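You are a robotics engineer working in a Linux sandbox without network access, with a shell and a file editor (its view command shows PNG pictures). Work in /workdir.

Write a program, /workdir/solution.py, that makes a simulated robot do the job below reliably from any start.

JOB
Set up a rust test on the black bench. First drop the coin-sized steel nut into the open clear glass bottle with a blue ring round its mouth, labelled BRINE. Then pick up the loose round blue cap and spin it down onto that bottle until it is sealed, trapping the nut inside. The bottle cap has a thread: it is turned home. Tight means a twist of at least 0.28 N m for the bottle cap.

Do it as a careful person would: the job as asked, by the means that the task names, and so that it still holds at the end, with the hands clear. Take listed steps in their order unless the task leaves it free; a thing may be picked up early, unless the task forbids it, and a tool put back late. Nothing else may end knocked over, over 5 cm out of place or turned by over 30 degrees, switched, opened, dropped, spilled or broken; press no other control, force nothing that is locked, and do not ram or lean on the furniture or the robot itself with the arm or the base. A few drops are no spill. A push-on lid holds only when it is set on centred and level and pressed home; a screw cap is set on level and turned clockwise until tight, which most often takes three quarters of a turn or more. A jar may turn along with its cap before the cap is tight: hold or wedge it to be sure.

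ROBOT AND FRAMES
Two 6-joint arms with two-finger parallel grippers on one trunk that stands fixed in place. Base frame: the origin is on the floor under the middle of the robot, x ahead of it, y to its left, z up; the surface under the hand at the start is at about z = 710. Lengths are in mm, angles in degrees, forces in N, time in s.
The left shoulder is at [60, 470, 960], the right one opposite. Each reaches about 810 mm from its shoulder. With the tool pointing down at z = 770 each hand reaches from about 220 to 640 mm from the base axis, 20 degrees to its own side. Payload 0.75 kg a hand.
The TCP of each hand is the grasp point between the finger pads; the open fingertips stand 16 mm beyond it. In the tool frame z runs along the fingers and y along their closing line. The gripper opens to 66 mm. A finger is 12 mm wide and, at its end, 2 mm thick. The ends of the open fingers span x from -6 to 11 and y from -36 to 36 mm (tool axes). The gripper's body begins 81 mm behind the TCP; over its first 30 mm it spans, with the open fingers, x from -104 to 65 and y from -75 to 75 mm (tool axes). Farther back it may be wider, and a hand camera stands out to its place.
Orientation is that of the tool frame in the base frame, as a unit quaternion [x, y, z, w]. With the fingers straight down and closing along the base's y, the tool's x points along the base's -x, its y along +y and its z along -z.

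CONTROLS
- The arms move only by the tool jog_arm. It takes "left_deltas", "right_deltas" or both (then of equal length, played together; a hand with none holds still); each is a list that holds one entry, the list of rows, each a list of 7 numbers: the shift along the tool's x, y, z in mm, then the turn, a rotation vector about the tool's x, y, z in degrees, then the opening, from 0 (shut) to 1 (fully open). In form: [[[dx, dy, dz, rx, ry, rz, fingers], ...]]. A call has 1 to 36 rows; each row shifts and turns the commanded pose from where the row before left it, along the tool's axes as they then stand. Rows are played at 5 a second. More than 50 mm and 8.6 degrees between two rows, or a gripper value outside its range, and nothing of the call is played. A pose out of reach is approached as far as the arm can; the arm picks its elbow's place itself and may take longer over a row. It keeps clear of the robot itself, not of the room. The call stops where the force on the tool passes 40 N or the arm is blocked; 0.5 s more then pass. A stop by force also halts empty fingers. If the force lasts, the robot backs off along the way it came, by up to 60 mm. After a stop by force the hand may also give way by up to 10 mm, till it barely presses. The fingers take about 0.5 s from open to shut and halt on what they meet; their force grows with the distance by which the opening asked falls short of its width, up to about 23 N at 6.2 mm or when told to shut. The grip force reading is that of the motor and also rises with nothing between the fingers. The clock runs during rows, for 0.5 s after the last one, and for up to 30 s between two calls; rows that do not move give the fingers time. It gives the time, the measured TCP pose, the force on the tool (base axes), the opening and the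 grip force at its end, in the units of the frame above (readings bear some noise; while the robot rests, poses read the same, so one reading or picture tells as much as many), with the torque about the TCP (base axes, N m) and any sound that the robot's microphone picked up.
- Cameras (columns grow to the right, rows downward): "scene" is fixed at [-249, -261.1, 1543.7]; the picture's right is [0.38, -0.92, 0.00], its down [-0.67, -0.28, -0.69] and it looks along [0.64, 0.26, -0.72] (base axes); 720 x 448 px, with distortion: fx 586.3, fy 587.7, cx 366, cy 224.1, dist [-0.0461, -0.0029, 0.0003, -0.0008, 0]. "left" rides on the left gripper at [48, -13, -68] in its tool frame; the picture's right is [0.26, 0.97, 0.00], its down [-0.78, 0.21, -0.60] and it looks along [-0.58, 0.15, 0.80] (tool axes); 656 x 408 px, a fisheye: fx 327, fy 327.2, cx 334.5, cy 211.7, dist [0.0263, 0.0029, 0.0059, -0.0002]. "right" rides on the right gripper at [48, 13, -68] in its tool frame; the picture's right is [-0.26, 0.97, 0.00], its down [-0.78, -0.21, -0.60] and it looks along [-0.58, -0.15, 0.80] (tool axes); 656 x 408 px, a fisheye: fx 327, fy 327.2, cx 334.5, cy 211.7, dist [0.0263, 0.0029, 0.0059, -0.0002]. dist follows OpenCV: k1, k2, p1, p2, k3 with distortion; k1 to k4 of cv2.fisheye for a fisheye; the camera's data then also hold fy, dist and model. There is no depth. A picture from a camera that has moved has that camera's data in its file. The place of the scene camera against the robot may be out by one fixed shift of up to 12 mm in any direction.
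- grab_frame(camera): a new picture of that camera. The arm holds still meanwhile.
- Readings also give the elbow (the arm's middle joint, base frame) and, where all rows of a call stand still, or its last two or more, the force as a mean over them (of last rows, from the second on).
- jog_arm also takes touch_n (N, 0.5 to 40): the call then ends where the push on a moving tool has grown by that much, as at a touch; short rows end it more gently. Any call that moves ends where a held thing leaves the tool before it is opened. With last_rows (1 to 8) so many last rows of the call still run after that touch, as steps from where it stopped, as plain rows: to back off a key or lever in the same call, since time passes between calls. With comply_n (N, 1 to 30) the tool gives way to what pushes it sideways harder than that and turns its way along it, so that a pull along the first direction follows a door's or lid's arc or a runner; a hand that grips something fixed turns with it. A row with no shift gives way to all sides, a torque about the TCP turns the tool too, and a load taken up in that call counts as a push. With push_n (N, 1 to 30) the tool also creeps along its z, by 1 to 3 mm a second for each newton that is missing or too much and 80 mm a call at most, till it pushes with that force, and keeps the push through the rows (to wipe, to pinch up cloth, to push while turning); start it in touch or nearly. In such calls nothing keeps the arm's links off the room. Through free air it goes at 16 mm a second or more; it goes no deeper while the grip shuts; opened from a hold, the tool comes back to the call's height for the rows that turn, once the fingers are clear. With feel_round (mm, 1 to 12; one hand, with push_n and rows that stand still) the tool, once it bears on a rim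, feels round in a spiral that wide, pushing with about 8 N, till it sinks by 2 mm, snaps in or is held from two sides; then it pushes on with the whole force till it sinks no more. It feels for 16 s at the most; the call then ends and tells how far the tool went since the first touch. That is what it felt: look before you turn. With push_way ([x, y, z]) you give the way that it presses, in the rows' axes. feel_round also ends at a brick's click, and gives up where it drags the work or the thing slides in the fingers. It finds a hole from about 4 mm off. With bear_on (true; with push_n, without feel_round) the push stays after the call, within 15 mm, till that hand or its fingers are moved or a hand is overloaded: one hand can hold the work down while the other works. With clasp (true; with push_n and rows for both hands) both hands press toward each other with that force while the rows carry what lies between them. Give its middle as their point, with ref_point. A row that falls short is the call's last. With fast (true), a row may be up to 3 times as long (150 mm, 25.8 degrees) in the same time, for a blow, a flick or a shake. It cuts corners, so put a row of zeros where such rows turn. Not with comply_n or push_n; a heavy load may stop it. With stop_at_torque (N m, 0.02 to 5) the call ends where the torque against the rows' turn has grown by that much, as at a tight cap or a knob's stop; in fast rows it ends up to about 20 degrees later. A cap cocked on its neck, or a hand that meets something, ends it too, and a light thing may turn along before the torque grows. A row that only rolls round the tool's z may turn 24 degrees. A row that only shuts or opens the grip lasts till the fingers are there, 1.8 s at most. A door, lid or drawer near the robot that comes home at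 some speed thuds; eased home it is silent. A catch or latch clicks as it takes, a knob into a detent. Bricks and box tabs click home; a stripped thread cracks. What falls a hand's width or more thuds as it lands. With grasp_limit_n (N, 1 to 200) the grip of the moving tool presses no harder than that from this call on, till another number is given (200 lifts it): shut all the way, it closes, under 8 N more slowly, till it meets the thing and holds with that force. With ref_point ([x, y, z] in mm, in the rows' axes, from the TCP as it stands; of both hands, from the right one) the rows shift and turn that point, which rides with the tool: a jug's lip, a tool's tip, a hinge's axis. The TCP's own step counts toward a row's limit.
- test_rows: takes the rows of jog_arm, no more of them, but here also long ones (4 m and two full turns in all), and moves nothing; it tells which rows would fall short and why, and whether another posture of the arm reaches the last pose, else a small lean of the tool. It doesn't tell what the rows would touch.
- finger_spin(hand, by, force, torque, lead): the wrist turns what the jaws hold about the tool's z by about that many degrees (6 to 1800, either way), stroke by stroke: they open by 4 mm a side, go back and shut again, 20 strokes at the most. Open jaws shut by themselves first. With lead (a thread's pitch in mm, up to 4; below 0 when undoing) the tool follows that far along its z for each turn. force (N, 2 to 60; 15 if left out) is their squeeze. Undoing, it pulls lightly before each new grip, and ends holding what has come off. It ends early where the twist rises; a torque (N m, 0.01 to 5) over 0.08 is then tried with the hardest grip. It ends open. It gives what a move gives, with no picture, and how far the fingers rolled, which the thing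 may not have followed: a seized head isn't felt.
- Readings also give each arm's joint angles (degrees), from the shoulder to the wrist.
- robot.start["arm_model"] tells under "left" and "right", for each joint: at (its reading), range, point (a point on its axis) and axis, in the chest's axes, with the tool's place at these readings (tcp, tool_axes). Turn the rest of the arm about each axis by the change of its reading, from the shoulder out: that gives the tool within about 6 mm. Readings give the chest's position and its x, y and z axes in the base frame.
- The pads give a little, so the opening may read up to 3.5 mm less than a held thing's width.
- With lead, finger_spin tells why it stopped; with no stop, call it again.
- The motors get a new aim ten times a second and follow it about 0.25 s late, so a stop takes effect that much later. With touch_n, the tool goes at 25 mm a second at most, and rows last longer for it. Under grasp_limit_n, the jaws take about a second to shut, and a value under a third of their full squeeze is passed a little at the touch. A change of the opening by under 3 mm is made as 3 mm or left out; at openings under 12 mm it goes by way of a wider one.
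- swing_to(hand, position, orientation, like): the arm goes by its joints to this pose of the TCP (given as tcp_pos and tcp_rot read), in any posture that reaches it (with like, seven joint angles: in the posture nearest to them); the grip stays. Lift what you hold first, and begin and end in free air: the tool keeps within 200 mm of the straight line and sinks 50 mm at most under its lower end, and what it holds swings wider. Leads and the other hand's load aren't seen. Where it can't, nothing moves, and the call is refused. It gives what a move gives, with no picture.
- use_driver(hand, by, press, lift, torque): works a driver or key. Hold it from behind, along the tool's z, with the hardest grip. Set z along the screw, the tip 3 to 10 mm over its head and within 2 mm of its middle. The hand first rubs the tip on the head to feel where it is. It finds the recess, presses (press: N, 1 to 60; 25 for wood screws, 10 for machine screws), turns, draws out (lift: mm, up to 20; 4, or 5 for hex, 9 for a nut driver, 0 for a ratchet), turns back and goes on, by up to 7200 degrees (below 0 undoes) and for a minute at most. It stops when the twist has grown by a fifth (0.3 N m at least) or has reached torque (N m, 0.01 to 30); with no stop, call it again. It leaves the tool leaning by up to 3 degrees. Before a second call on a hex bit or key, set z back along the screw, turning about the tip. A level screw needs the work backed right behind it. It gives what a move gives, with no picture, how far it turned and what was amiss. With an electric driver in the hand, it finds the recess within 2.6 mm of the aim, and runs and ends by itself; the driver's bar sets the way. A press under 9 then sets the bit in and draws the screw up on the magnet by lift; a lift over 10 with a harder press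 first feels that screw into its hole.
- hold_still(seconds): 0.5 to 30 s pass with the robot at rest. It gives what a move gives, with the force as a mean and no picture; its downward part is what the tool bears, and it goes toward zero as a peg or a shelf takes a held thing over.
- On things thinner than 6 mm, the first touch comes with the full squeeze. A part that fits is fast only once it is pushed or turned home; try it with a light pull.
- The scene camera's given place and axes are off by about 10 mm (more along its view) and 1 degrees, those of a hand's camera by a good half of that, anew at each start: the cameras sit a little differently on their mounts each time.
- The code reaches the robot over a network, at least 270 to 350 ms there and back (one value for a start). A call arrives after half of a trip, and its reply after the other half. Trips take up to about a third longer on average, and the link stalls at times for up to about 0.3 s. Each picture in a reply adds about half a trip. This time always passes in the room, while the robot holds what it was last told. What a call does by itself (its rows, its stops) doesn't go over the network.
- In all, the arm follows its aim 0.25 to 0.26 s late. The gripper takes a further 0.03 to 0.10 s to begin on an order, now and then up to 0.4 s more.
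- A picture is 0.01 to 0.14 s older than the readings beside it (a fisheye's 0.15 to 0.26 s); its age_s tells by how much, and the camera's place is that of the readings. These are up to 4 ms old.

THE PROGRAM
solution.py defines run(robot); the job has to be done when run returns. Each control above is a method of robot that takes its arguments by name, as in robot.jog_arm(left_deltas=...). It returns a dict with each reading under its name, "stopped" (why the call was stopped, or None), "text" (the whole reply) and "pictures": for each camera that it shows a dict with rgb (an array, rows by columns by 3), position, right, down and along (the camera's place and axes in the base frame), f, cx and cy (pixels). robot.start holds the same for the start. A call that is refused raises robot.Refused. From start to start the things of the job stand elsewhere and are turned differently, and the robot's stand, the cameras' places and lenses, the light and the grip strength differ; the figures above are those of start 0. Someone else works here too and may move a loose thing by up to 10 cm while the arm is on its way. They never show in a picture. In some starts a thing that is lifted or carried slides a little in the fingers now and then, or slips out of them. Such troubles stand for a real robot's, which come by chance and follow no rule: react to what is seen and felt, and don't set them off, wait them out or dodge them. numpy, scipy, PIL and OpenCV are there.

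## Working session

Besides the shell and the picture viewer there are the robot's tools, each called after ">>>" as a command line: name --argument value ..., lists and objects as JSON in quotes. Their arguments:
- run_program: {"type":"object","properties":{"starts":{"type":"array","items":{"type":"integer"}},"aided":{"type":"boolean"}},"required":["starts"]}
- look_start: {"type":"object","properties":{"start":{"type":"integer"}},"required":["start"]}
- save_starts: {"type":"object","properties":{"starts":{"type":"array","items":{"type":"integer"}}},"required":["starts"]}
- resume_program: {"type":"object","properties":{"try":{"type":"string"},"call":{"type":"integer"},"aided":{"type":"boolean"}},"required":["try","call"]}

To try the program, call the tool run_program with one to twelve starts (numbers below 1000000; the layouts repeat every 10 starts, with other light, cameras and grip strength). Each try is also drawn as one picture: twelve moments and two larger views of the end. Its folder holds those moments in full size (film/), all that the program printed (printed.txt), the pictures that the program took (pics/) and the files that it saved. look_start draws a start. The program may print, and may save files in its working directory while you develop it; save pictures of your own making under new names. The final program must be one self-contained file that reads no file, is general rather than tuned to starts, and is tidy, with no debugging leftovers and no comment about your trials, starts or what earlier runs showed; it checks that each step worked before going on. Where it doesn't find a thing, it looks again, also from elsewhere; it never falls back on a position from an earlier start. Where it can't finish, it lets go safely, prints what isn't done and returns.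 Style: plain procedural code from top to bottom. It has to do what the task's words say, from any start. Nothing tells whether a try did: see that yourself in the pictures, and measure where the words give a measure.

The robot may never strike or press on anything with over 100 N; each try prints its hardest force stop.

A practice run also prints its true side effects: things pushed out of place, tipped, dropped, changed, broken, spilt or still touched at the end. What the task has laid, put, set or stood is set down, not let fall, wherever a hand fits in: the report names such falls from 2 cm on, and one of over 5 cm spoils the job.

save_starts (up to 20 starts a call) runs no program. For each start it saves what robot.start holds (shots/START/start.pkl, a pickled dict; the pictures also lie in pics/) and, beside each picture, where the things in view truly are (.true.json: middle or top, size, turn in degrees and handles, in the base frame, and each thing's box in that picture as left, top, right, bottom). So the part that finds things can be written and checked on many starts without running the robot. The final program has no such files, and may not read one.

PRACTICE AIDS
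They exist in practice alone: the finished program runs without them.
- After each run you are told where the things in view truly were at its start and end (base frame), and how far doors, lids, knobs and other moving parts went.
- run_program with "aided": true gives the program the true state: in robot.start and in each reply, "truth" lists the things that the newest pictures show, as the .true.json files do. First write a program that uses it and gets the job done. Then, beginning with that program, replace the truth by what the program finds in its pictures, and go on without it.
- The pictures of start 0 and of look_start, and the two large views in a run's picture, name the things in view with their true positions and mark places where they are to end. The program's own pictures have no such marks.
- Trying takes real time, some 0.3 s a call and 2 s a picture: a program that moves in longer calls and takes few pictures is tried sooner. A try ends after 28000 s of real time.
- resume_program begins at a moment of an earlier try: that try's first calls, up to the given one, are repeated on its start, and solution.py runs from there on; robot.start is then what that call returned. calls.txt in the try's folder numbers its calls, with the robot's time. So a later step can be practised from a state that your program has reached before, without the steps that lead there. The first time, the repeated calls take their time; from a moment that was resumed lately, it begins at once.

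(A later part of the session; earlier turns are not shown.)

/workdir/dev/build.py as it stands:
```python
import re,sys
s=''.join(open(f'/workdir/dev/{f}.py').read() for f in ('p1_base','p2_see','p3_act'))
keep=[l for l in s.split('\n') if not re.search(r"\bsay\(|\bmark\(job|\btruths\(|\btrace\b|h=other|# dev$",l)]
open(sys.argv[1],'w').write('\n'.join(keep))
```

```bash
cd /workdir && python3 dev/build.py /tmp/final.py && awk 'length>120{print FILENAME": "FNR": "length}' /tmp/final.py; python3 - <<'E'
import ast,re,builtins
s=open('/tmp/final.py').read(); t=ast.parse(s)
names=[n.id for n in ast.walk(t) if isinstance(n,ast.Name) and isinstance(n.ctx,ast.Load)]
top=set()
for n in t.body:
    if isinstance(n,(ast.FunctionDef,ast.ClassDef)): top.add(n.name)
    if isinstance(n,ast.Assign):
        for x in ast.walk(n):
            if isinstance(x,ast.Name) and isinstance(x.ctx,ast.Store): top.add(x.id)
    if isinstance(n,(ast.Import,ast.ImportFrom)):
        for a in n.names: top.add(a.asname or a.name)
print('unused top',[k for k in top if k not in names])
for f in [n for n in t.body if isinstance(n,ast.FunctionDef)]:
    st={x.id for x in ast.walk(f) if isinstance(x,ast.Name) and isinstance(x.ctx,ast.Store)}|{a.arg for x in ast.walk(f) if isinstance(x,ast.arguments) for a in x.args+([x.vararg] if x.vararg else [])+([x.kwarg] if x.kwarg else [])}|{x.name for x in ast.walk(f) if isinstance(x,(ast.FunctionDef,ast.ExceptHandler)) and x is not f and x.name}
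    ld={x.id for x in ast.walk(f) if isinstance(x,ast.Name) and isinstance(x.ctx,ast.Load)}
    un=st-ld-{'_'}; und=ld-st-top-set(dir(builtins)); sh=st&top
    if un or und or sh: print(f.name,'unused',un,'undefined',und,'shadows',sh)
E
sed -n '/^# -* the nut/,$p' /tmp/final.py
```

```text
/tmp/final.py: 675: 122
/tmp/final.py: 1025: 122
/tmp/final.py: 1142: 125
/tmp/final.py: 1450: 124
unused top ['run']
frame unused set() undefined set() shadows {'place'}
link_views unused set() undefined set() shadows {'other'}
camera_slopes unused set() undefined set() shadows {'place'}
sunken_nut unused {'offsets'} undefined set() shadows set()
nearest unused set() undefined set() shadows {'place'}
put_down unused {'cost'} undefined set() shadows set()
# ---------------------------------------------------------------- the nut

def release_nut(job, arm):
    """Take the held nut over the bottle's mouth, looking on the way, and let it go. Tells whether that was done."""
    for _ in range(6):
        cost, yaw, pitch = best_drop(job, arm)
        if cost == np.inf:
            put_down(job, arm, job["nut"])
            return False
        go_over(job, arm, drop_pose(job, yaw, pitch))
        for lowered in (False, True):
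            if lowered:
                place(job, arm, drop_pose(job, yaw, pitch), 1.0, 1.5, 30)
            seen = see_ring(job, look(job, arm))
            if not holds(job, arm, "nut"):
                return False
            if seen is None:
                find_again(job, arm, "bottle")
            if not stays(job, "bottle", seen, 2.5 if lowered else 8):
                break
        else:
            set_grip(job, arm, NUT_WIDTH + 10)
            return True
    raise Unfinished("the nut could not be brought over the bottle's mouth")


def peering_pose(job, arm, yaw, pitch, roll, back):
    """A pose that has the camera over the bottle's mouth, or so far back from it."""
    rotation = pointing_down(yaw, pitch, roll)
    eye = np.r_[job["bottle"][:2], CLEAR_Z + 75] - back * turn([0, 0, yaw])[:, 0]
    return frame(eye - rotation @ arm["mount"][:3, 3], rotation)


def nut_in_bottle(job, arm):
    """Look down into the bottle from a few places, till the nut is seen on its bottom."""
    ahead = bearing(arm, job["bottle"])
    for pitch, back in ((0, 80), (15, 0), (-10, 115)):
        poses = [peering_pose(job, arm, ahead + aside, pitch, roll, back) for aside in (0, 90, -90) for roll in (0, 25, -25)]
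        pose = min(poses, key=lambda pose: awkwardness(job, arm, pose, FULL_WIDTH))
        if awkwardness(job, arm, pose, FULL_WIDTH) < np.inf:
            go_over(job, arm, pose)
            view = look(job, arm)
            stays(job, "bottle", see_ring(job, view), 0)
            if sunken_nut(job, view):
                return True
    return False


def drop_nut(job):
    for _ in range(6):
        arm = fetch(job, "nut")
        released = release_nut(job, arm)
        arm["load"] = None
        rise(job, arm)
        set_grip(job, arm, FULL_WIDTH)
        if released and nut_in_bottle(job, arm):
            return
        found = search(job, arm, "nut")
        if found is None or np.linalg.norm(found[:2] - job["bottle"][:2]) < BOTTLE_RADIUS:
            if released or nut_in_bottle(job, arm):
                return
            raise Unfinished("the nut slipped from the fingers and is nowhere to be seen")
        job["nut"] = found
    raise Unfinished("the nut did not get into the bottle")


# ---------------------------------------------------------------- the cap

SETTING_TURN = 60
LEAST_TURN = 150                 # a cap that binds sooner may be cocked: it is eased back and turned down anew


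def cap_top(arm):
    return true_tool(arm) @ arm["seat"]


def backed(pose, distance):
    return shifted(pose, -distance * pose[:3, 2])


def meeting_poses(giver):
    """Poses of two level hands that face each other high over the bench, the upside-down cap between them."""
    taking = frame([330, 0, 1000], pointing_down(0, 0, -90 * giver["side"]))
    seat = np.linalg.inv(pinch_pose(np.zeros(3), CAP_HEIGHT, 0, 0))
    givings = [taking @ seat @ frame([0, 0, -CAP_HEIGHT], turn([0, 0, roll]) @ turn([180, 0, 0]))
               @ np.linalg.inv(giver["seat"]) for roll in (90, -90)]
    return max(givings, key=lambda pose: pose[2, 0]), taking, seat


def turn_cap_over(job, giver):
    """Pass the upside-down cap to the other hand, which takes it by its closed side and sets it down."""
    taker = other(job, giver)
    giving, taking, seat = meeting_poses(giver)
    park(job, taker)
    park(job, giver)
    set_grip(job, taker, FULL_WIDTH)
    for arm, pose in ((giver, giving), (taker, taking)):
        move(job, arm, backed(pose, 80))
    place(job, giver, giving, 1.5, 1.5, 60)
    for back in (40, 22):
        place(job, taker, backed(taking, back), 1.0, 1.0)
        view = take_view(job, taker)
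        taker["seat"] = np.linalg.inv(true_tool(taker)) @ taking @ seat
        seen = holds(job, giver, "cap") and follow_cap(job, view, [5, 5, 5, 1, 1, 0.01, 0.01])
        if seen:
            taking = shifted(taking, cap_top(taker)[:3, 3] - (taking @ seat)[:3, 3])
    place(job, taker, taking, 0.7, 0.7, 20)
    set_grip(job, taker, 0)
    keeper, idle = (taker, giver) if holds(job, taker, "cap") else (giver, taker)
    release(job, idle)
    taker["load"], taker["pitch"] = ("cap" if keeper is taker else None), 0
    for arm in (idle, keeper):
        move(job, arm, backed(true_tool(arm), 80), speed=50)
    park(job, idle)
    park(job, keeper)
    if holds(job, keeper, "cap"):
        move_nearer(job, keeper)
    else:
        release(job, keeper)


def turn_cap(job, arm, degrees):
    """Turn the gripped cap clockwise about its own axis. Gives the degrees that the hand has turned."""
    before = cap_top(arm)
    goal = joints_for(arm, before @ frame(rotation=turn([0, 0, -degrees])) @ np.linalg.inv(arm["seat"]))
    drive(job, arm, goal, int(np.ceil(abs(degrees) / 3.5)))
    return -turn_of(before[:3, :3].T @ cap_top(arm)[:3, :3])[2]


def setting_pose(job, arm, yaw, height):
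    """The pose that has the held cap level, with its rim so high over the bottle's mouth."""
    return frame([*job["bottle"][:2], MOUTH_Z + CAP_HEIGHT + height], turn([0, 0, yaw])) @ np.linalg.inv(arm["seat"])


def bring_cap(job, arm, first_seat):
    """Take the held cap to just over the bottle's mouth, looking at both on the way. Tells whether it is there."""
    for _ in range(6):
        cost, yaw = best_stroke(job, arm, arm["pitch"], SETTING_TURN)
        if cost == np.inf:
            return False
        go_over(job, arm, setting_pose(job, arm, yaw, 0))
        for lowered in (False, True, True, True):
            if lowered:
                place(job, arm, setting_pose(job, arm, yaw, 4), 0.35, 1.5, 25)
            view = look(job, arm)
            if not holds(job, arm, "cap") or not follow_cap(job, view, [3, 0.3, 3, 0.3, 2, 0.01, 0.01]):
                return False
            slide = np.linalg.inv(first_seat) @ arm["seat"]
            if np.linalg.norm(slide[:3, 3]) > 7 or np.linalg.norm(turn_of(slide[:3, :3])) > 12:
                return False
            seen = see_ring(job, view)
            if seen is None:
                find_again(job, arm, "bottle")
            if not stays(job, "bottle", seen, 6):
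                break
            top = cap_top(arm)
            if lowered and np.linalg.norm(top[:2, 3] - seen[:2]) < 0.9 and np.linalg.norm(top[:2, 2]) < 0.045:
                return True
    return False


def rim_height(arm):
    """How high the rim of the held cap is over the bottle's mouth."""
    return cap_top(arm)[2, 3] - CAP_HEIGHT - MOUTH_Z


def sink_cap(job, arm):
    """Lower the cap over the neck in short steps, centring it anew with each. Tells whether it went down."""
    yaw = heading(cap_top(arm)[:3, :3])
    place(job, arm, setting_pose(job, arm, yaw, 1.5), 0.35, 1.0, 15)
    for twist in (0, 0, 0, 0, 10, -10, 10, -10):
        if rim_height(arm) > -3.5:
            step_to(job, arm, setting_pose(job, arm, yaw - twist, rim_height(arm) - (0.5 if twist else 2.0)), 8)
    if rim_height(arm) < -3.5:
        step_to(job, arm, setting_pose(job, arm, yaw, -12), 12)
    return rim_height(arm) < -6


def start_thread(job, arm):
    """Turn the cap a little under a light push, so that it takes the thread. Gives the degrees turned."""
    arm["load"] = None
    bear_down(job, arm, 5)
    turned = turn_cap(job, arm, 20) + turn_cap(job, arm, 20)
    bear_down(job, arm, -5)
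    return turned


def see_capped_bottle(job, arm, reach):
    """Look at the cap on the bottle. Tells whether it is within reach of where it was thought to be."""
    return stays(job, "bottle", nearest(find_seated_caps(job, look(job, arm)), job["bottle"], 150), reach)


def set_cap_on(job):
    """Put the cap on the bottle and start it on the thread. Gives the degrees turned."""
    for _ in range(6):
        arm = fetch(job, "cap")
        view = look(job, arm)
        tool = true_tool(arm)
        arm["seat"] = np.linalg.inv(tool) @ frame(job["cap"][:3], turn([0, 0, heading(tool[:3, :3])]))
        follow_cap(job, view, [3, 3, 0.03, 0.02, 0.02, 0.3, 1.5])
        if upside_down(job, view):
            turn_cap_over(job, arm)
            continue
        first_seat, turned = arm["seat"], None
        for _ in range(5):
            if not bring_cap(job, arm, first_seat):
                break
            if sink_cap(job, arm):
                turned = start_thread(job, arm)
                break
        if turned is None and holds(job, arm, "cap"):
            put_down(job, arm, job["cap"])
        release(job, arm)
        rise(job, arm)
        if see_capped_bottle(job, arm, 150):
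            return turned or 0.0
        find_again(job, arm, "cap")
    raise Unfinished("the cap did not get on the bottle's neck")


def plan_turning(job):
    """Share out the work on the capped bottle: who turns, how, and from where the other holds."""
    plans = []
    for hand in HANDS:
        hold_cost, hold_yaw = best_hold(job, other(job, job[hand]))
        for pitch in LEANS:
            length = 80 if pitch else 280
            cost, yaw = best_stroke(job, job[hand], pitch, length, hold_pose(job, hold_yaw))
            plans.append((cost + hold_cost / 3 + 15 * bool(pitch), hand, yaw, pitch, length, hold_yaw))
    if min(plans)[0] == np.inf:
        raise Unfinished("the hands cannot both get at the bottle")
    return min(plans)[1:]


def hold_bottle(job, holder, hold_yaw, turner, yaw, pitch):
    """Take the bottle's shoulder between the fingers of a level hand, while the other hand watches from above."""
    park(job, turner)
    park(job, holder)
    set_grip(job, holder, FULL_WIDTH)
    swing(job, holder, level_joints(holder, shifted(hold_pose(job, hold_yaw, STANDOFF), UP * (SWING_Z - HOLD_Z))))
    move(job, holder, hold_pose(job, hold_yaw, STANDOFF), within=5, speed=60)
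    move(job, turner, shifted(cap_pose(job, yaw, pitch), UP * (CLEAR_Z - SEATED_Z)), within=5)
    for back in (35, 18, 4):
        if not see_capped_bottle(job, turner, 8 if back == 35 else 3):
            return False
        place(job, holder, hold_pose(job, hold_yaw, back), 1.0, 1.2, 25)
    set_grip(job, holder, 60)
    bear_down(job, holder, 16)
    width = set_grip(job, holder, 0)
    return 46 < width < 64 and see_capped_bottle(job, turner, 6)


def twist_on(job, arm):
    """The clockwise twist on the cap in N m, as the turning hand or the holding hand feels it."""
    return max(job["reading"][arm["hand"] + "_moment"][2], -job["reading"][other(job, arm)["hand"] + "_moment"][2])


def is_tight(twists):
    return twists[-1] >= AIMED_TWIST or np.count_nonzero(np.array(twists[-8:]) > TIGHT) >= 5


def stroke(job, arm, yaw, pitch, length, twists):
    """Grip the cap and turn it under a light push, noting the twist after each step, till it is tight,
    the stroke is used up or the fingers slide off. Gives the degrees turned."""
    set_grip(job, arm, OPENINGS["cap"])
    move(job, arm, shifted(cap_pose(job, yaw, pitch), UP * 25), within=4, speed=50)
    place(job, arm, cap_pose(job, yaw, pitch), 0.6, 1.0, 25)
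    width, turned = set_grip(job, arm, 0), 0.0
    if holds(job, arm, "cap"):
        arm["seat"] = np.linalg.inv(cap_pose(job, yaw, pitch)) @ frame([*job["bottle"][:2], SEATED_Z])
        bear_down(job, arm, 5)
        for _ in range(60):
            step = np.clip((AIMED_TWIST + 0.05 - max(twists[-3:])) / 0.03, 4, 16)
            turned += turn_cap(job, arm, np.sign(length) * min(abs(length - turned), step))
            twists.append(twist_on(job, arm))
            slid = job["reading"][arm["hand"] + "_gripper_width"] < width - 1.2
            if slid or abs(turned) > abs(length) - 2 or length > 0 and is_tight(twists):
                break
        bear_down(job, arm, -5)
    set_grip(job, arm, OPENINGS["cap"])
    move(job, arm, shifted(true_tool(arm), UP * 25), within=5, speed=40)
    return turned


def screw_cap_down(job, turned):
    """Hold the bottle with one hand and turn the cap with the other till it is tight. Gives the last twist."""
    for _ in range(5):
        hand, yaw, pitch, length, hold_yaw = plan_turning(job)
        turner, holder = job[hand], other(job, job[hand])
        if hold_bottle(job, holder, hold_yaw, turner, yaw, pitch):
            break
        park(job, turner)
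        release(job, holder)
        park(job, holder)
        find_again(job, turner, "capped bottle")
    else:
        raise Unfinished("the bottle could not be held")
    twists, eased = [0.0], False
    for _ in range(6 + 900 // length):
        turned += stroke(job, turner, yaw, pitch, length, twists)
        if is_tight(twists):
            if turned > LEAST_TURN or eased:
                return max(twists[-8:])
            turned += stroke(job, turner, yaw - 80, pitch, -80, twists)
            twists, eased = [0.0], True
        move(job, turner, shifted(cap_pose(job, yaw, pitch), UP * 35), within=5)
        if not see_capped_bottle(job, turner, 15):
            raise Unfinished("the cap is no longer on the bottle")
    raise Unfinished("the cap did not get tight")


# ---------------------------------------------------------------- the job

def find_things(job):
    for name in ("bottle", "nut", "cap"):
        found = agreed(job, job["views"], FINDERS[name], 3)
        if found is None:
            find_again(job, job["left"], name)
        else:
            job[name] = found
    map_clutter(job)


def let_go(job):
    """Set down what is still held, free the bottle and take both hands away."""
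    for arm in sorted((job[hand] for hand in HANDS), key=is_level):
        if arm["load"] and holds(job, arm, arm["load"]):
            put_down(job, arm, job[arm["load"]])
        release(job, arm)
        park(job, arm)


def insist(job, step, *arguments):
    """Do a step of the job. Where an arm is held up, free both hands and begin the step anew."""
    for _ in range(2):
        try:
            return step(job, *arguments)
        except Blocked:
            let_go(job)
    return step(job, *arguments)


def run(robot):
    job = {"robot": robot, "reading": robot.start, "views": [], "links": []}
    job.update((hand, describe_arm(robot.start, hand)) for hand in HANDS)
    to_do = ["drop the nut into the bottle", "set the cap on the bottle", "turn the cap tight", "leave the bottle standing"]
    try:
        measure_arms(job)
        insist(job, find_things)
        insist(job, drop_nut)
        to_do.pop(0)
        turned = insist(job, set_cap_on)
        to_do.pop(0)
        twist = insist(job, screw_cap_down, turned)
        to_do.pop(0)
        let_go(job)
        find_again(job, job["left"], "capped bottle")
        print("Done: the nut is in the bottle and the cap is tight, at a twist of %.2f N m as read." % twist)
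    except (Unfinished, robot.Refused) as trouble:
        print("Not done: %s. The reason: %s." % ("; ".join(to_do), trouble))
    try:
        let_go(job)
    except (Unfinished, robot.Refused) as trouble:
        print("The hands could not be taken clear: %s." % trouble)
```

```bash
cd /workdir && ls && ls dev && wc -l dev/p1_base.py dev/p2_see.py dev/p3_act.py && cat dev/build.py
```

```text
dev
pics
runs
shots
solution.py
start0
__pycache__
build.py
clut.py
dev_solution.py
devtools.py
fitm.py
fitm2.py
head.py
lg.py
lib.py
lm.py
mont.py
p1_base.py
p2_see.py
p3_act.py
p3_old.py
shownotes.py
slam.py
summ.py
t1.py
t10.py
t11.py
t12.py
t13.py
t14.py
t15.py
t16.py
t17.py
t18.py
t19.py
t2.py
t20.py
t21.py
t22.py
t23.py
t24.py
t25.py
t26.py
t27.py
t28.py
t29.py
t3.py
t4.py
t5.py
t6.py
t7.py
t8.py
t9.py
vv.py
  516 dev/p1_base.py
  255 dev/p2_see.py
  726 dev/p3_act.py
 1497 total
import re,sys
s=''.join(open(f'/workdir/dev/{f}.py').read() for f in ('p1_base','p2_see','p3_act'))
keep=[l for l in s.split('\n') if not re.search(r"\bsay\(|\bmark\(job|\btruths\(|\btrace\b|h=other|# dev$",l)]
open(sys.argv[1],'w').write('\n'.join(keep))
```

```bash
cd /workdir && cat dev/p1_base.py
```

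```text
"""Drop the steel nut into the BRINE bottle, then screw the blue cap down on it.

The arms' readings are some degrees off, so the program first measures each arm against the
bench with its hand camera. All places below are true places, in mm, in the frame so found.
"""
import cv2
import numpy as np
from scipy.optimize import least_squares
from scipy.spatial import cKDTree
from scipy.spatial.transform import Rotation

HANDS = ("left", "right")
BENCH = 710.0
UP = np.array([0.0, 0.0, 1.0])
TIP = 16.0                       # the fingertips stand this far beyond the TCP
FULL_WIDTH = 66.0
WRIST = 200.0                    # from the wrist's middle to the TCP
EASY_STRETCH, LONGEST_STRETCH = 560.0, 592.0     # from the shoulder to the wrist
CLEAR_Z = 897.0                  # a TCP at this height passes over the glassware
NUT_WIDTH, NUT_HEIGHT = 16.0, 8.0
CAP_RADIUS, CAP_HEIGHT = 21.0, 16.0
RING_RADIUS, RING_Z = 21.0, BENCH + 124
BOTTLE_RADIUS, MOUTH_Z = 35.0, BENCH + 140
SEATED_Z = MOUTH_Z + 6.5         # the top of a cap that sits on the start of the thread
HOLD_Z = BENCH + 108             # here the bottle's shoulder fits between the fingers
STAND_X, STAND_Z = 180.0, 840.0  # the front edge of the plate that carries the arms
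TIGHT, AIMED_TWIST = 0.42, 0.56  # N m as read: the 0.28 asked for, the wrist's own friction and a margin

JOINTS = [0, 1, 3, 4, 5, 6]      # the joints that move, among the seven readings
PLAY = np.array([0.05, 0.5, 0.22, 0, 0, 0])          # half of each joint's friction band, degrees
STIFFNESS = np.array([3.5, 3.5, 3, 1, 1, 1])         # N m for each degree that a joint is off its aim
RELUCTANCE = np.array([6, 3.5, 5, 0.3, 0.3, 0.1])    # the last millimetre is left to the wrist

# An arm's errors: joint offsets (6), base shift (3), base tilt (2), camera shift (3) and turn (3).
ERROR_SPREAD = np.array([1.5, 1.5, 1.5, 4, 4, 4, 8, 8, 6, 0.4, 0.4, 6, 6, 8, 0.7, 0.7, 0.7])
VIEW_SPREAD = np.array([0.4, 0.4, 0.4, 0.08, 0.08, 0.08])

MAP_STEP = 1.25
MAP_X, MAP_Y = np.meshgrid(np.arange(130, 630, MAP_STEP), np.arange(-430, 430, MAP_STEP), indexing="ij")
MAP = np.dstack([MAP_X, MAP_Y, np.full_like(MAP_X, BENCH)]).astype(np.float32)


class Unfinished(Exception):
    """A step could not be done; the text says which."""


class Blocked(Unfinished):
    """An arm met something on its way and has backed off."""


# ---------------------------------------------------------------- geometry

def turn(degrees):
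    return cv2.Rodrigues(np.radians(np.asarray(degrees, float)))[0]


def turn_of(rotation):
    return np.degrees(Rotation.from_matrix(rotation).as_rotvec())


def frame(place=(0, 0, 0), rotation=np.eye(3)):
    pose = np.eye(4)
    pose[:3, :3], pose[:3, 3] = rotation, place
    return pose


def shifted(pose, shift):
    return frame(pose[:3, 3] + shift, pose[:3, :3])


def partway(start, end, share):
    spin = turn_of(start[:3, :3].T @ end[:3, :3])
    return frame(start[:3, 3] + share * (end[:3, 3] - start[:3, 3]), start[:3, :3] @ turn(share * spin))


def carry(pose, points):
    return np.asarray(points) @ pose[:3, :3].T + pose[:3, 3]


def unit(vectors):
    return vectors / np.linalg.norm(vectors, axis=-1, keepdims=True)


def cross_matrices(vectors):
    return np.cross(np.eye(3), vectors[:, None, :])


def pointing_down(yaw, pitch=0.0, roll=0.0):
    """Fingers down, the camera looking toward the heading yaw; pitch swings the tips back from it."""
    return turn([0, 0, yaw]) @ np.diag([-1.0, 1.0, -1.0]) @ turn([0, pitch, 0]) @ turn([roll, 0, 0])


# ---------------------------------------------------------------- the arms

def read_pose(reading, hand):
    return frame(reading[hand + "_tcp_pos"], Rotation.from_quat(reading[hand + "_tcp_rot"]).as_matrix())


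def camera_pose(picture):
    axes = np.array([picture["right"], picture["down"], picture["along"]]).T
    return frame(picture["position"], Rotation.from_matrix(axes).as_matrix())


def describe_arm(start, hand):
    model = start["arm_model"][hand]
    chest = np.array(start["chest position"], float)
    points = np.array(model["point"])[JOINTS] + chest
    return {
        "hand": hand,
        "side": 1 if hand == "left" else -1,
        "at": np.array(model["at"])[JOINTS],
        "range": np.array(model["range"])[JOINTS],
        "points": points,
        "axes": unit(np.array(model["axis"])[JOINTS]),
        "tool": frame(model["tcp"] + chest, Rotation.from_matrix(np.array(model["tool_axes"]).T).as_matrix()),
        "mount": np.linalg.inv(read_pose(start, hand)) @ camera_pose(start["pictures"][hand]),
        "errors": np.zeros(len(ERROR_SPREAD)),
        "slack": np.zeros(6),
        "grip": 1.0,
        "load": None,
        "pressing": 0.0,
        "q": np.array(model["at"])[JOINTS],
    }


def chain(arm, q):
    """The tool's pose, and each joint's axis and a point on it, at the joint angles q."""
    pose, axes, points = np.eye(4), [], []
    for axis, point, angle in zip(arm["axes"], arm["points"], q - arm["at"]):
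        axes.append(pose[:3, :3] @ axis)
        points.append(carry(pose, point))
        rotation = turn(axis * angle)
        pose = pose @ frame(point - rotation @ point, rotation)
    return pose @ arm["tool"], np.array(axes), np.array(points)


def solve_joints(arm, pose, q):
    """The joint angles near q that put the tool at pose, or as near to it as they get."""
    q = q.copy()
    for _ in range(80):
        now, axes, points = chain(arm, q)
        miss = np.r_[pose[:3, 3] - now[:3, 3], WRIST * np.radians(turn_of(pose[:3, :3] @ now[:3, :3].T))]
        if np.linalg.norm(miss) < 0.005:
            break
        slope = np.c_[np.cross(axes, now[:3, 3] - points), WRIST * axes].T
        step = np.degrees(np.linalg.solve(slope.T @ slope + 9 * np.eye(6), slope.T @ miss))
        q += step * min(1.0, 12 / np.abs(step).max())
    return q


def base_error(arm):
    rotation, shoulder = turn([*arm["errors"][9:11], 0]), arm["points"][1]
    return frame(shoulder - rotation @ shoulder + arm["errors"][6:9], rotation)


def true_tool(arm, q=None):
    return base_error(arm) @ chain(arm, (arm["q"] if q is None else q) + arm["errors"][:6])[0]


def true_mount(arm):
    return frame(arm["mount"][:3, 3] + arm["errors"][11:14], turn(arm["errors"][14:17]) @ arm["mount"][:3, :3])


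def joints_for(arm, pose, near=None):
    """The joint readings at which the tool truly stands at pose."""
    offsets = arm["errors"][:6]
    q = solve_joints(arm, np.linalg.inv(base_error(arm)) @ pose, (arm["q"] if near is None else near) + offsets)
    return (q - offsets + 180) % 360 - 180


def stretch(arm, pose):
    """How far the wrist is from the shoulder with the tool at pose."""
    return np.linalg.norm(carry(pose, [0, 0, -WRIST]) - carry(base_error(arm), arm["points"][1]))


def call(job, control, **arguments):
    """Use a control of the robot and take up its readings."""
    reading = job["reading"] = getattr(job["robot"], control)(**arguments)
    for hand in HANDS:
        arm = job[hand]
        arm["q"] = solve_joints(arm, read_pose(reading, hand), np.array(reading[hand + "_joint angles"])[JOINTS])
    return reading


def settle(job, arm):
    """Wait till the arm stands still."""
    for _ in range(10):
        before = true_tool(arm)
        call(job, "hold_still", seconds=0.6)
        if np.abs(carry(true_tool(arm), [0, 0, -100]) - carry(before, [0, 0, -100])).max() < 0.35:
            break


def rows_between(start, end, count, grip):
    """Rows that lead straight from one pose to another, easing in and out."""
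    shift, spin = end[:3, 3] - start[:3, 3], turn_of(start[:3, :3].T @ end[:3, :3])
    rows, rotation = [], start[:3, :3]
    for share in np.diff((1 - np.cos(np.linspace(0, np.pi, count + 1))) / 2):
        rows.append([*(rotation.T @ shift * share).tolist(), *(spin * share).tolist(), grip])
        rotation = rotation @ turn(spin * share)
    return rows


def drive(job, arm, goal, count):
    """One call toward the joint readings goal. The friction bands are taken up first, so all joints start together."""
    q = arm["q"]
    late = goal - solve_joints(arm, partway(chain(arm, q)[0], chain(arm, goal)[0], 0.7), q + 0.7 * (goal - q))
    first = np.where(np.abs(goal - q) > 0.06, np.sign(goal - q) * PLAY, arm["slack"])
    last = np.where(np.abs(late) > PLAY + 0.05, np.sign(late) * PLAY, first)
    aim, taut = chain(arm, q + arm["slack"])[0], chain(arm, q + first)[0]
    rows = rows_between(aim, taut, min(35 - count, 1 + int(np.abs(first - arm["slack"]).max() / 1.5)), arm["grip"])
    rows += rows_between(taut, chain(arm, goal + last)[0], count, arm["grip"]) + [[0, 0, 0, 0, 0, 0, arm["grip"]]]
    stopped = call(job, "jog_arm", **{arm["hand"] + "_deltas": [rows]})["stopped"]
    moved, lag = arm["q"] - q, np.zeros(6) if stopped else goal + last - arm["q"]
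    steady = (np.abs(moved) > 0.5) & (moved * late > 0) & (not stopped)
    arm["slack"] = np.where(steady, np.sign(moved) * PLAY, np.clip(lag, -PLAY, PLAY))
    arm["strain"] = lag - arm["slack"]
    return stopped


def step_to(job, arm, pose, speed):
    """One call straight toward pose, at up to speed (mm/s); a long way is only begun."""
    way = joints_for(arm, pose) - arm["q"]
    winding = np.abs(way[[0, 3, 5]]).sum()
    if winding > 150:            # so long a turn has to go round the way that the joints can
        halfway = true_tool(arm, arm["q"] + way * 110 / winding)
        pose = frame(partway(true_tool(arm), pose, 110 / winding)[:3, 3], halfway[:3, :3])
    distance, angle = np.linalg.norm(miss_of(arm, pose).reshape(2, 3), axis=1)
    count = max(7.9 * distance / speed, angle / 4.5, min(6, 1.5 * np.sqrt(distance)), 1)
    goal = joints_for(arm, partway(true_tool(arm), pose, min(1.0, 34 / count)))
    return drive(job, arm, goal, min(34, int(np.ceil(count))))


def miss_of(arm, pose):
    """The shift (mm) and the turn (degrees) that still part the tool from pose."""
    now = true_tool(arm)
    return np.r_[pose[:3, 3] - now[:3, 3], turn_of(pose[:3, :3] @ now[:3, :3].T)]


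def move(job, arm, pose, within=8.0, speed=90.0):
    """Take the tool straight to pose; a degree counts as two millimetres. An arm that is held up backs off."""
    weights, hitches, strain, free = np.array([1, 1, 1, 2, 2, 2]), 0, np.zeros(6), arm["q"]
    for _ in range(14):
        miss = np.linalg.norm(miss_of(arm, pose) * weights)
        if miss < within:
            return
        before, rising = arm["q"], miss_of(arm, pose)[2] > 0.7 * miss
        stopped = step_to(job, arm, pose, speed / (1 + hitches))
        short = np.linalg.norm(true_tool(arm, arm["q"] + arm["strain"])[:3, 3] - true_tool(arm)[:3, 3])
        strain = np.zeros(6) if stopped else strain + arm["strain"]
        if stopped or short > min(20.0, max(6.0, 0.7 * miss)):
            hitches += 3 if short > 20 and not rising else 1
        else:
            hitches, strain, free = 0, np.zeros(6), before
        if hitches >= 3:
            arm["slack"] = arm["slack"] + strain
            way = free - arm["q"]
            drive(job, arm, arm["q"] + way * min(1.0, 4 / (np.abs(way).max() + 1e-6)), 10)
            raise Blocked("the %s arm was held up on its way" % arm["hand"])
    if np.linalg.norm(miss_of(arm, pose) * weights) > 2 * within + 4:
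        raise Blocked("the %s arm did not get where it had to go" % arm["hand"])


def place(job, arm, pose, across=0.5, height=1.2, speed=40.0):
    """Take the tool to pose and trim till it is within the given bounds, if it can be."""
    move(job, arm, pose, 4.0, speed)
    weights = np.array([1, 1, 0.6, 1, 1, 0.3])
    for attempt in range(14):
        miss, ease = miss_of(arm, pose), 1 + attempt / 12
        if np.hypot(*miss[:2]) < across * ease and abs(miss[2]) < height * ease and np.hypot(*miss[3:5]) < 0.7 * ease:
            return
        tool, axes, points = chain(arm, arm["q"] + arm["errors"][:6])
        slope = weights[:, None] * np.c_[np.radians(np.cross(axes, tool[:3, 3] - points)), axes].T
        change = np.linalg.solve(slope.T @ slope + np.diag(RELUCTANCE ** 2), slope.T @ (weights * miss))
        drive(job, arm, arm["q"] + 0.85 * change, 1)


def bear_down(job, arm, newtons):
    """Let a tool that rests on something press down on it so much harder (or less hard), without moving."""
    tool, axes, points = chain(arm, arm["q"])
    give = -newtons * np.cross(axes, tool[:3, 3] - points)[:, 2] / 1000 / STIFFNESS
    ends = (tool, chain(arm, arm["q"] + give * np.sign(newtons))[0])[::int(np.sign(newtons))]
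    call(job, "jog_arm", **{arm["hand"] + "_deltas": [rows_between(*ends, 8, arm["grip"])]})
    arm["pressing"] += newtons


def swing(job, arm, goal):
    """Change the arm's posture: go by the joints to the joint readings goal."""
    pose = chain(arm, goal)[0]
    call(job, "swing_to", hand=arm["hand"], position=pose[:3, 3].tolist(), like=np.insert(goal, 2, 0).tolist(),
         orientation=Rotation.from_matrix(pose[:3, :3]).as_quat().tolist())
    arm["slack"] = np.clip(goal - arm["q"], -PLAY, PLAY)


def set_grip(job, arm, width):
    """Open or shut the fingers toward a width; gives the width they then have."""
    arm["grip"] = float(np.clip(width / FULL_WIDTH, 0, 1))
    rows = [[0, 0, 0, 0, 0, 0, arm["grip"]]] * 4
    return call(job, "jog_arm", **{arm["hand"] + "_deltas": [rows]})[arm["hand"] + "_gripper_width"]


# ---------------------------------------------------------------- the hand cameras

def to_pixels(picture, points):
    """Where points, given in the camera's axes, lie in the fisheye picture."""
    across = np.hypot(points[..., 0], points[..., 1]) + 1e-9
    angle = np.arctan2(across, points[..., 2])
    scale = angle * np.polyval([*picture["dist"][::-1], 1], angle ** 2) / across
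    return np.stack([picture["cx"] + picture["f"] * scale * points[..., 0],
                     picture["cy"] + picture["fy"] * scale * points[..., 1]], -1)


def to_rays(picture, pixels):
    """The lines of sight of pixels, in the camera's axes."""
    x, y = (pixels[..., 0] - picture["cx"]) / picture["f"], (pixels[..., 1] - picture["cy"]) / picture["fy"]
    angle = bent = np.hypot(x, y) + 1e-9
    for _ in range(8):
        angle = bent / np.polyval([*picture["dist"][::-1], 1], angle ** 2)
    return np.stack([np.sin(angle) * x / bent, np.sin(angle) * y / bent, np.cos(angle)], -1)


def view_pose(job, view):
    """Where the camera truly was for a view."""
    arm = job[view["hand"]]
    pose = true_tool(arm, view["q"]) @ true_mount(arm)
    return frame(pose[:3, 3] + view["nudge"][:3], turn(view["nudge"][3:]) @ pose[:3, :3])


def on_level(pose, rays, z):
    """Where lines of sight from a camera at pose meet the level z."""
    ways = rays @ pose[:3, :3].T
    return pose[:3, 3] + ways * ((z - pose[2, 3]) / np.minimum(ways[..., 2], -1e-3))[..., None]


def unhidden(job, view, margin):
    """A mask of the picture's pixels that the hand's own fingers do not cover."""
    mask = np.ones(view["rgb"].shape[:2], np.uint8)
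    to_camera = np.linalg.inv(true_mount(job[view["hand"]]))
    sections = [(TIP, -6, 6, 2.5), (-35, -17, 17, 20), (-55, -22, 22, 36), (-85, -26, 26, 42)]
    for side in (1, -1):
        corners = [[[x, side * (view["width"] / 2 + y), z] for x in (back, front) for y in (0, thick)]
                   for z, back, front, thick in sections]
        for near, far in zip(corners, corners[1:]):
            pixels = to_pixels(view, carry(to_camera, near + far))
            cv2.fillConvexPoly(mask, cv2.convexHull(pixels.round().astype(np.int32)), 0)
    return cv2.erode(mask, np.ones((2 * margin + 1, 2 * margin + 1), np.uint8))


def take_view(job, arm):
    settle(job, arm)
    picture = job["robot"].grab_frame(camera=arm["hand"])["pictures"][arm["hand"]]
    return dict(picture, hand=arm["hand"], q=arm["q"], nudge=np.zeros(6),
                width=job["reading"][arm["hand"] + "_gripper_width"])


# ---------------------------------------------------------------- measuring the arms against the bench

def map_bench(job, view):
    """Lay the view flat on the bench and bring out the mottling of the bare bench top."""
    pose = view["mapped_from"] = view_pose(job, view)
    height = pose[2, 3] - BENCH
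    light = np.log(view["rgb"].astype(np.float32).mean(2) + 8)
    smooth, free = cv2.GaussianBlur(light, (0, 0), 1.5), unhidden(job, view, 12)
    pixels = to_pixels(view, (MAP - pose[:3, 3]) @ pose[:3, :3]).astype(np.float32)
    near = np.linalg.norm(MAP[..., :2] - pose[:2, 3], axis=-1) < 1.5 * height
    near &= cv2.remap(free, pixels, None, cv2.INTER_NEAREST) > 0
    level = np.percentile(cv2.remap(smooth, pixels, None, cv2.INTER_NEAREST)[near], 35) if near.any() else 0
    bare = cv2.erode((np.abs(smooth - level) < 0.58).astype(np.uint8), np.ones((7, 7), np.uint8))
    mask = (near & (cv2.remap(bare, pixels, None, cv2.INTER_NEAREST) > 0)).astype(np.float32)
    blurred = cv2.GaussianBlur(light, (0, 0), float(np.clip(0.5 * MAP_STEP * view["f"] / height, 0.3, 2)))
    flat = cv2.remap(blurred, pixels, None, cv2.INTER_LINEAR) * mask
    fine, coarse = (cv2.GaussianBlur(flat, (0, 0), s) / (cv2.GaussianBlur(mask, (0, 0), s) + 1e-4) for s in (1.2, 6))
    view["map"] = np.clip(128 + 700 * (fine - coarse) * mask, 0, 255).astype(np.uint8)
    view["bare"] = mask.astype(np.uint8)


def map_rays(view, spots):
    pose = view["mapped_from"]
    places = MAP[0, 0] + np.c_[spots[:, 1], spots[:, 0], np.zeros(len(spots))] * MAP_STEP
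    return unit((places - pose[:3, 3]) @ pose[:3, :3])


def match_roughly(first, second):
    """Spots of the bench that two maps share, however far the maps are out of register."""
    for view in (first, second):
        if "features" not in view:
            inner = cv2.erode(view["bare"], np.ones((7, 7), np.uint8))
            spots, codes = cv2.SIFT_create(1500, contrastThreshold=0.02).detectAndCompute(view["map"], inner)
            view["features"] = np.array([spot.pt for spot in spots], np.float32), codes
    (spots_a, codes_a), (spots_b, codes_b) = first["features"], second["features"]
    if min(len(spots_a), len(spots_b)) < 20:
        return None
    pairs = [a for a, b in cv2.BFMatcher().knnMatch(codes_a, codes_b, k=2) if a.distance < 0.85 * b.distance]
    a, b = spots_a[[pair.queryIdx for pair in pairs]], spots_b[[pair.trainIdx for pair in pairs]]
    close = np.linalg.norm(a - b, axis=1) * MAP_STEP < 100
    if close.sum() < 12:
        return None
    warp, fitting = cv2.findHomography(a[close], b[close], cv2.RANSAC, 2.0)
    if warp is None or fitting.sum() < 12:
        return None
    return a[close][fitting.ravel() > 0], b[close][fitting.ravel() > 0]


def match_closely(first, second):
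    """Spots of the bench that two maps share, to a fraction of a millimetre."""
    shared = cv2.blur((first["bare"] & second["bare"]).astype(np.float32), (25, 25))
    a = np.argwhere(shared[::14, ::14] > 0.9)[:, ::-1].astype(np.float32) * 14
    if len(a) < 10:
        return None
    b, tracked, _ = cv2.calcOpticalFlowPyrLK(first["map"], second["map"], a, None, winSize=(25, 25), maxLevel=1)
    alike = np.array([
        found and cv2.matchTemplate(cv2.getRectSubPix(first["map"], (25, 25), here),
                                    cv2.getRectSubPix(second["map"], (25, 25), there),
                                    cv2.TM_CCOEFF_NORMED)[0, 0] > 0.62
        for here, there, found in zip(a.tolist(), b.tolist(), tracked.ravel() > 0)], bool)
    return (a[alike], b[alike]) if alike.sum() >= 10 else None


def link_views(job, index, matcher, count):
    """Match a view with the earlier ones that overlap it most."""
    views = job["views"]
    overlaps = [np.count_nonzero(views[index]["bare"] & other["bare"]) for other in views[:index]]
    for other in np.argsort(overlaps)[::-1][:count]:
        spots = matcher(views[index], views[other])
        if spots is not None:
            job["links"].append((index, other, map_rays(views[index], spots[0]), map_rays(views[other], spots[1])))


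def camera_slopes(job, view, pose):
    """How a view's camera shifts (mm) and turns (radians) with each of its arm's errors."""
    arm = job[view["hand"]]
    base = base_error(arm)
    tool, axes, points = chain(arm, view["q"] + arm["errors"][:6])
    tool_axes, place = (base @ tool)[:3, :3].T, pose[:3, 3]
    axes = np.r_[axes @ base[:3, :3].T, np.eye(3)[:2], tool_axes]
    pivots = np.r_[carry(base, points[[0, 1, 2, 3, 4, 5, 1, 1]]), [place] * 3]
    turns = np.radians(np.c_[np.cross(axes, place - pivots), axes])
    return np.r_[turns[:6], np.eye(6)[:3], turns[6:8], np.c_[tool_axes, np.zeros((3, 3))], turns[8:]].T


def fit_arms(job, rounds, slackness=1.0):
    """Fit both arms' errors so that all views agree on one level bench top."""
    views, size, noise = job["views"], len(ERROR_SPREAD), 0.003
    own = np.diag([1, 1, 1, *np.radians([1, 1, 1])])
    for round_ in range(rounds):
        poses = [view_pose(job, view) for view in views]
        slopes = np.zeros((len(views), 6, 2 * size + 6 * len(views)))
        for i, view in enumerate(views):
            first = size * HANDS.index(view["hand"])
            slopes[i, :, first:first + size] = camera_slopes(job, view, poses[i])
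            slopes[i, :, 2 * size + 6 * i:2 * size + 6 * i + 6] = own
        values = np.concatenate([job[hand]["errors"] for hand in HANDS] + [view["nudge"] for view in views])
        trust = np.concatenate([ERROR_SPREAD ** -2.0] * 2 + [
            VIEW_SPREAD ** -2.0 / (1 + np.sum((view["nudge"] / VIEW_SPREAD) ** 2) / 30) for view in views])
        normal, pull = np.diag(trust), trust * values
        cutoff = noise * max(1.0, slackness * 0.5 ** round_)
        for i, j, rays_i, rays_j in job["links"]:
            spots = on_level(poses[i], rays_i, BENCH)
            ways, sights = spots - poses[i][:3, 3], spots - poses[j][:3, 3]
            lengths = np.linalg.norm(sights, axis=1)[:, None]
            sights, seen = sights / lengths, rays_j @ poses[j][:3, :3].T
            across = (np.eye(3) - sights[:, :, None] * sights[:, None, :]) / lengths[:, None]
            along = across @ (np.eye(3) - (ways / ways[:, 2:])[:, :, None] * UP)
            slope = np.concatenate([along, -along @ cross_matrices(ways), -across, cross_matrices(seen)], 2)
            weights = noise ** -2 / (1 + np.sum((sights - seen) ** 2, 1) / cutoff ** 2)
            weighted = (slope * weights[:, None, None]).reshape(-1, 12).T
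            both = np.r_[slopes[i], slopes[j]]
            normal += both.T @ (weighted @ slope.reshape(-1, 12)) @ both
            pull += both.T @ (weighted @ (sights - seen).ravel())
        values -= np.linalg.solve(normal, pull)
        for hand, errors in zip(HANDS, values[:2 * size].reshape(2, size)):
            job[hand]["errors"] = errors
        for view, nudge in zip(views, values[2 * size:].reshape(-1, 6)):
            view["nudge"] = nudge


def parking(arm):
    return frame([300, 300 * arm["side"], 1010], pointing_down(0))


def outlooks(arm):
    """Poses high over the bench from which the hand's camera sees all of it, in many postures."""
    side = arm["side"]
    return [frame([x, side * y, z], pointing_down(side * yaw, pitch, side * roll)) for x, y, z, yaw, pitch, roll in (
        (310, 260, 970, 0, 18, 0), (400, 250, 955, -90, 10, 0), (300, 130, 950, 0, 20, 0), (310, 110, 950, 60, 0, 0),
        (290, 50, 945, 0, 5, 0), (330, 90, 950, -45, -20, 0), (330, 130, 955, -70, 0, -20),
        (340, 130, 950, -90, 22, 0), (380, 40, 950, -90, -25, 0), (330, 110, 955, -100, 0, 20),
        (400, 100, 945, -150, 0, 0), (310, 60, 945, -90, 0, 0))]


def measure_arms(job):
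    """Picture the bench from many postures of each arm and fit the arms' errors."""
    for hand in HANDS:
        move(job, job[hand], parking(job[hand]), within=25)
    for hand in HANDS:
        arm = job[hand]
        for pose in outlooks(arm):
            move(job, arm, pose, within=25)
            job["views"].append(take_view(job, arm))
        move(job, arm, parking(arm), within=25)
    for matcher, slackness in ((match_roughly, 30), (match_closely, 4), (match_closely, 1)):
        job["links"] = []
        for index, view in enumerate(job["views"]):
            map_bench(job, view)
            link_views(job, index, matcher, 8)
        fit_arms(job, 10, slackness)


def look(job, arm):
    """Take a view, and refine the arm's measure with the bench that it shows."""
    view = take_view(job, arm)
    map_bench(job, view)
    job["views"].append(view)
    link_views(job, len(job["views"]) - 1, match_closely, 6)
    fit_arms(job, 5, 4)
    return view
```

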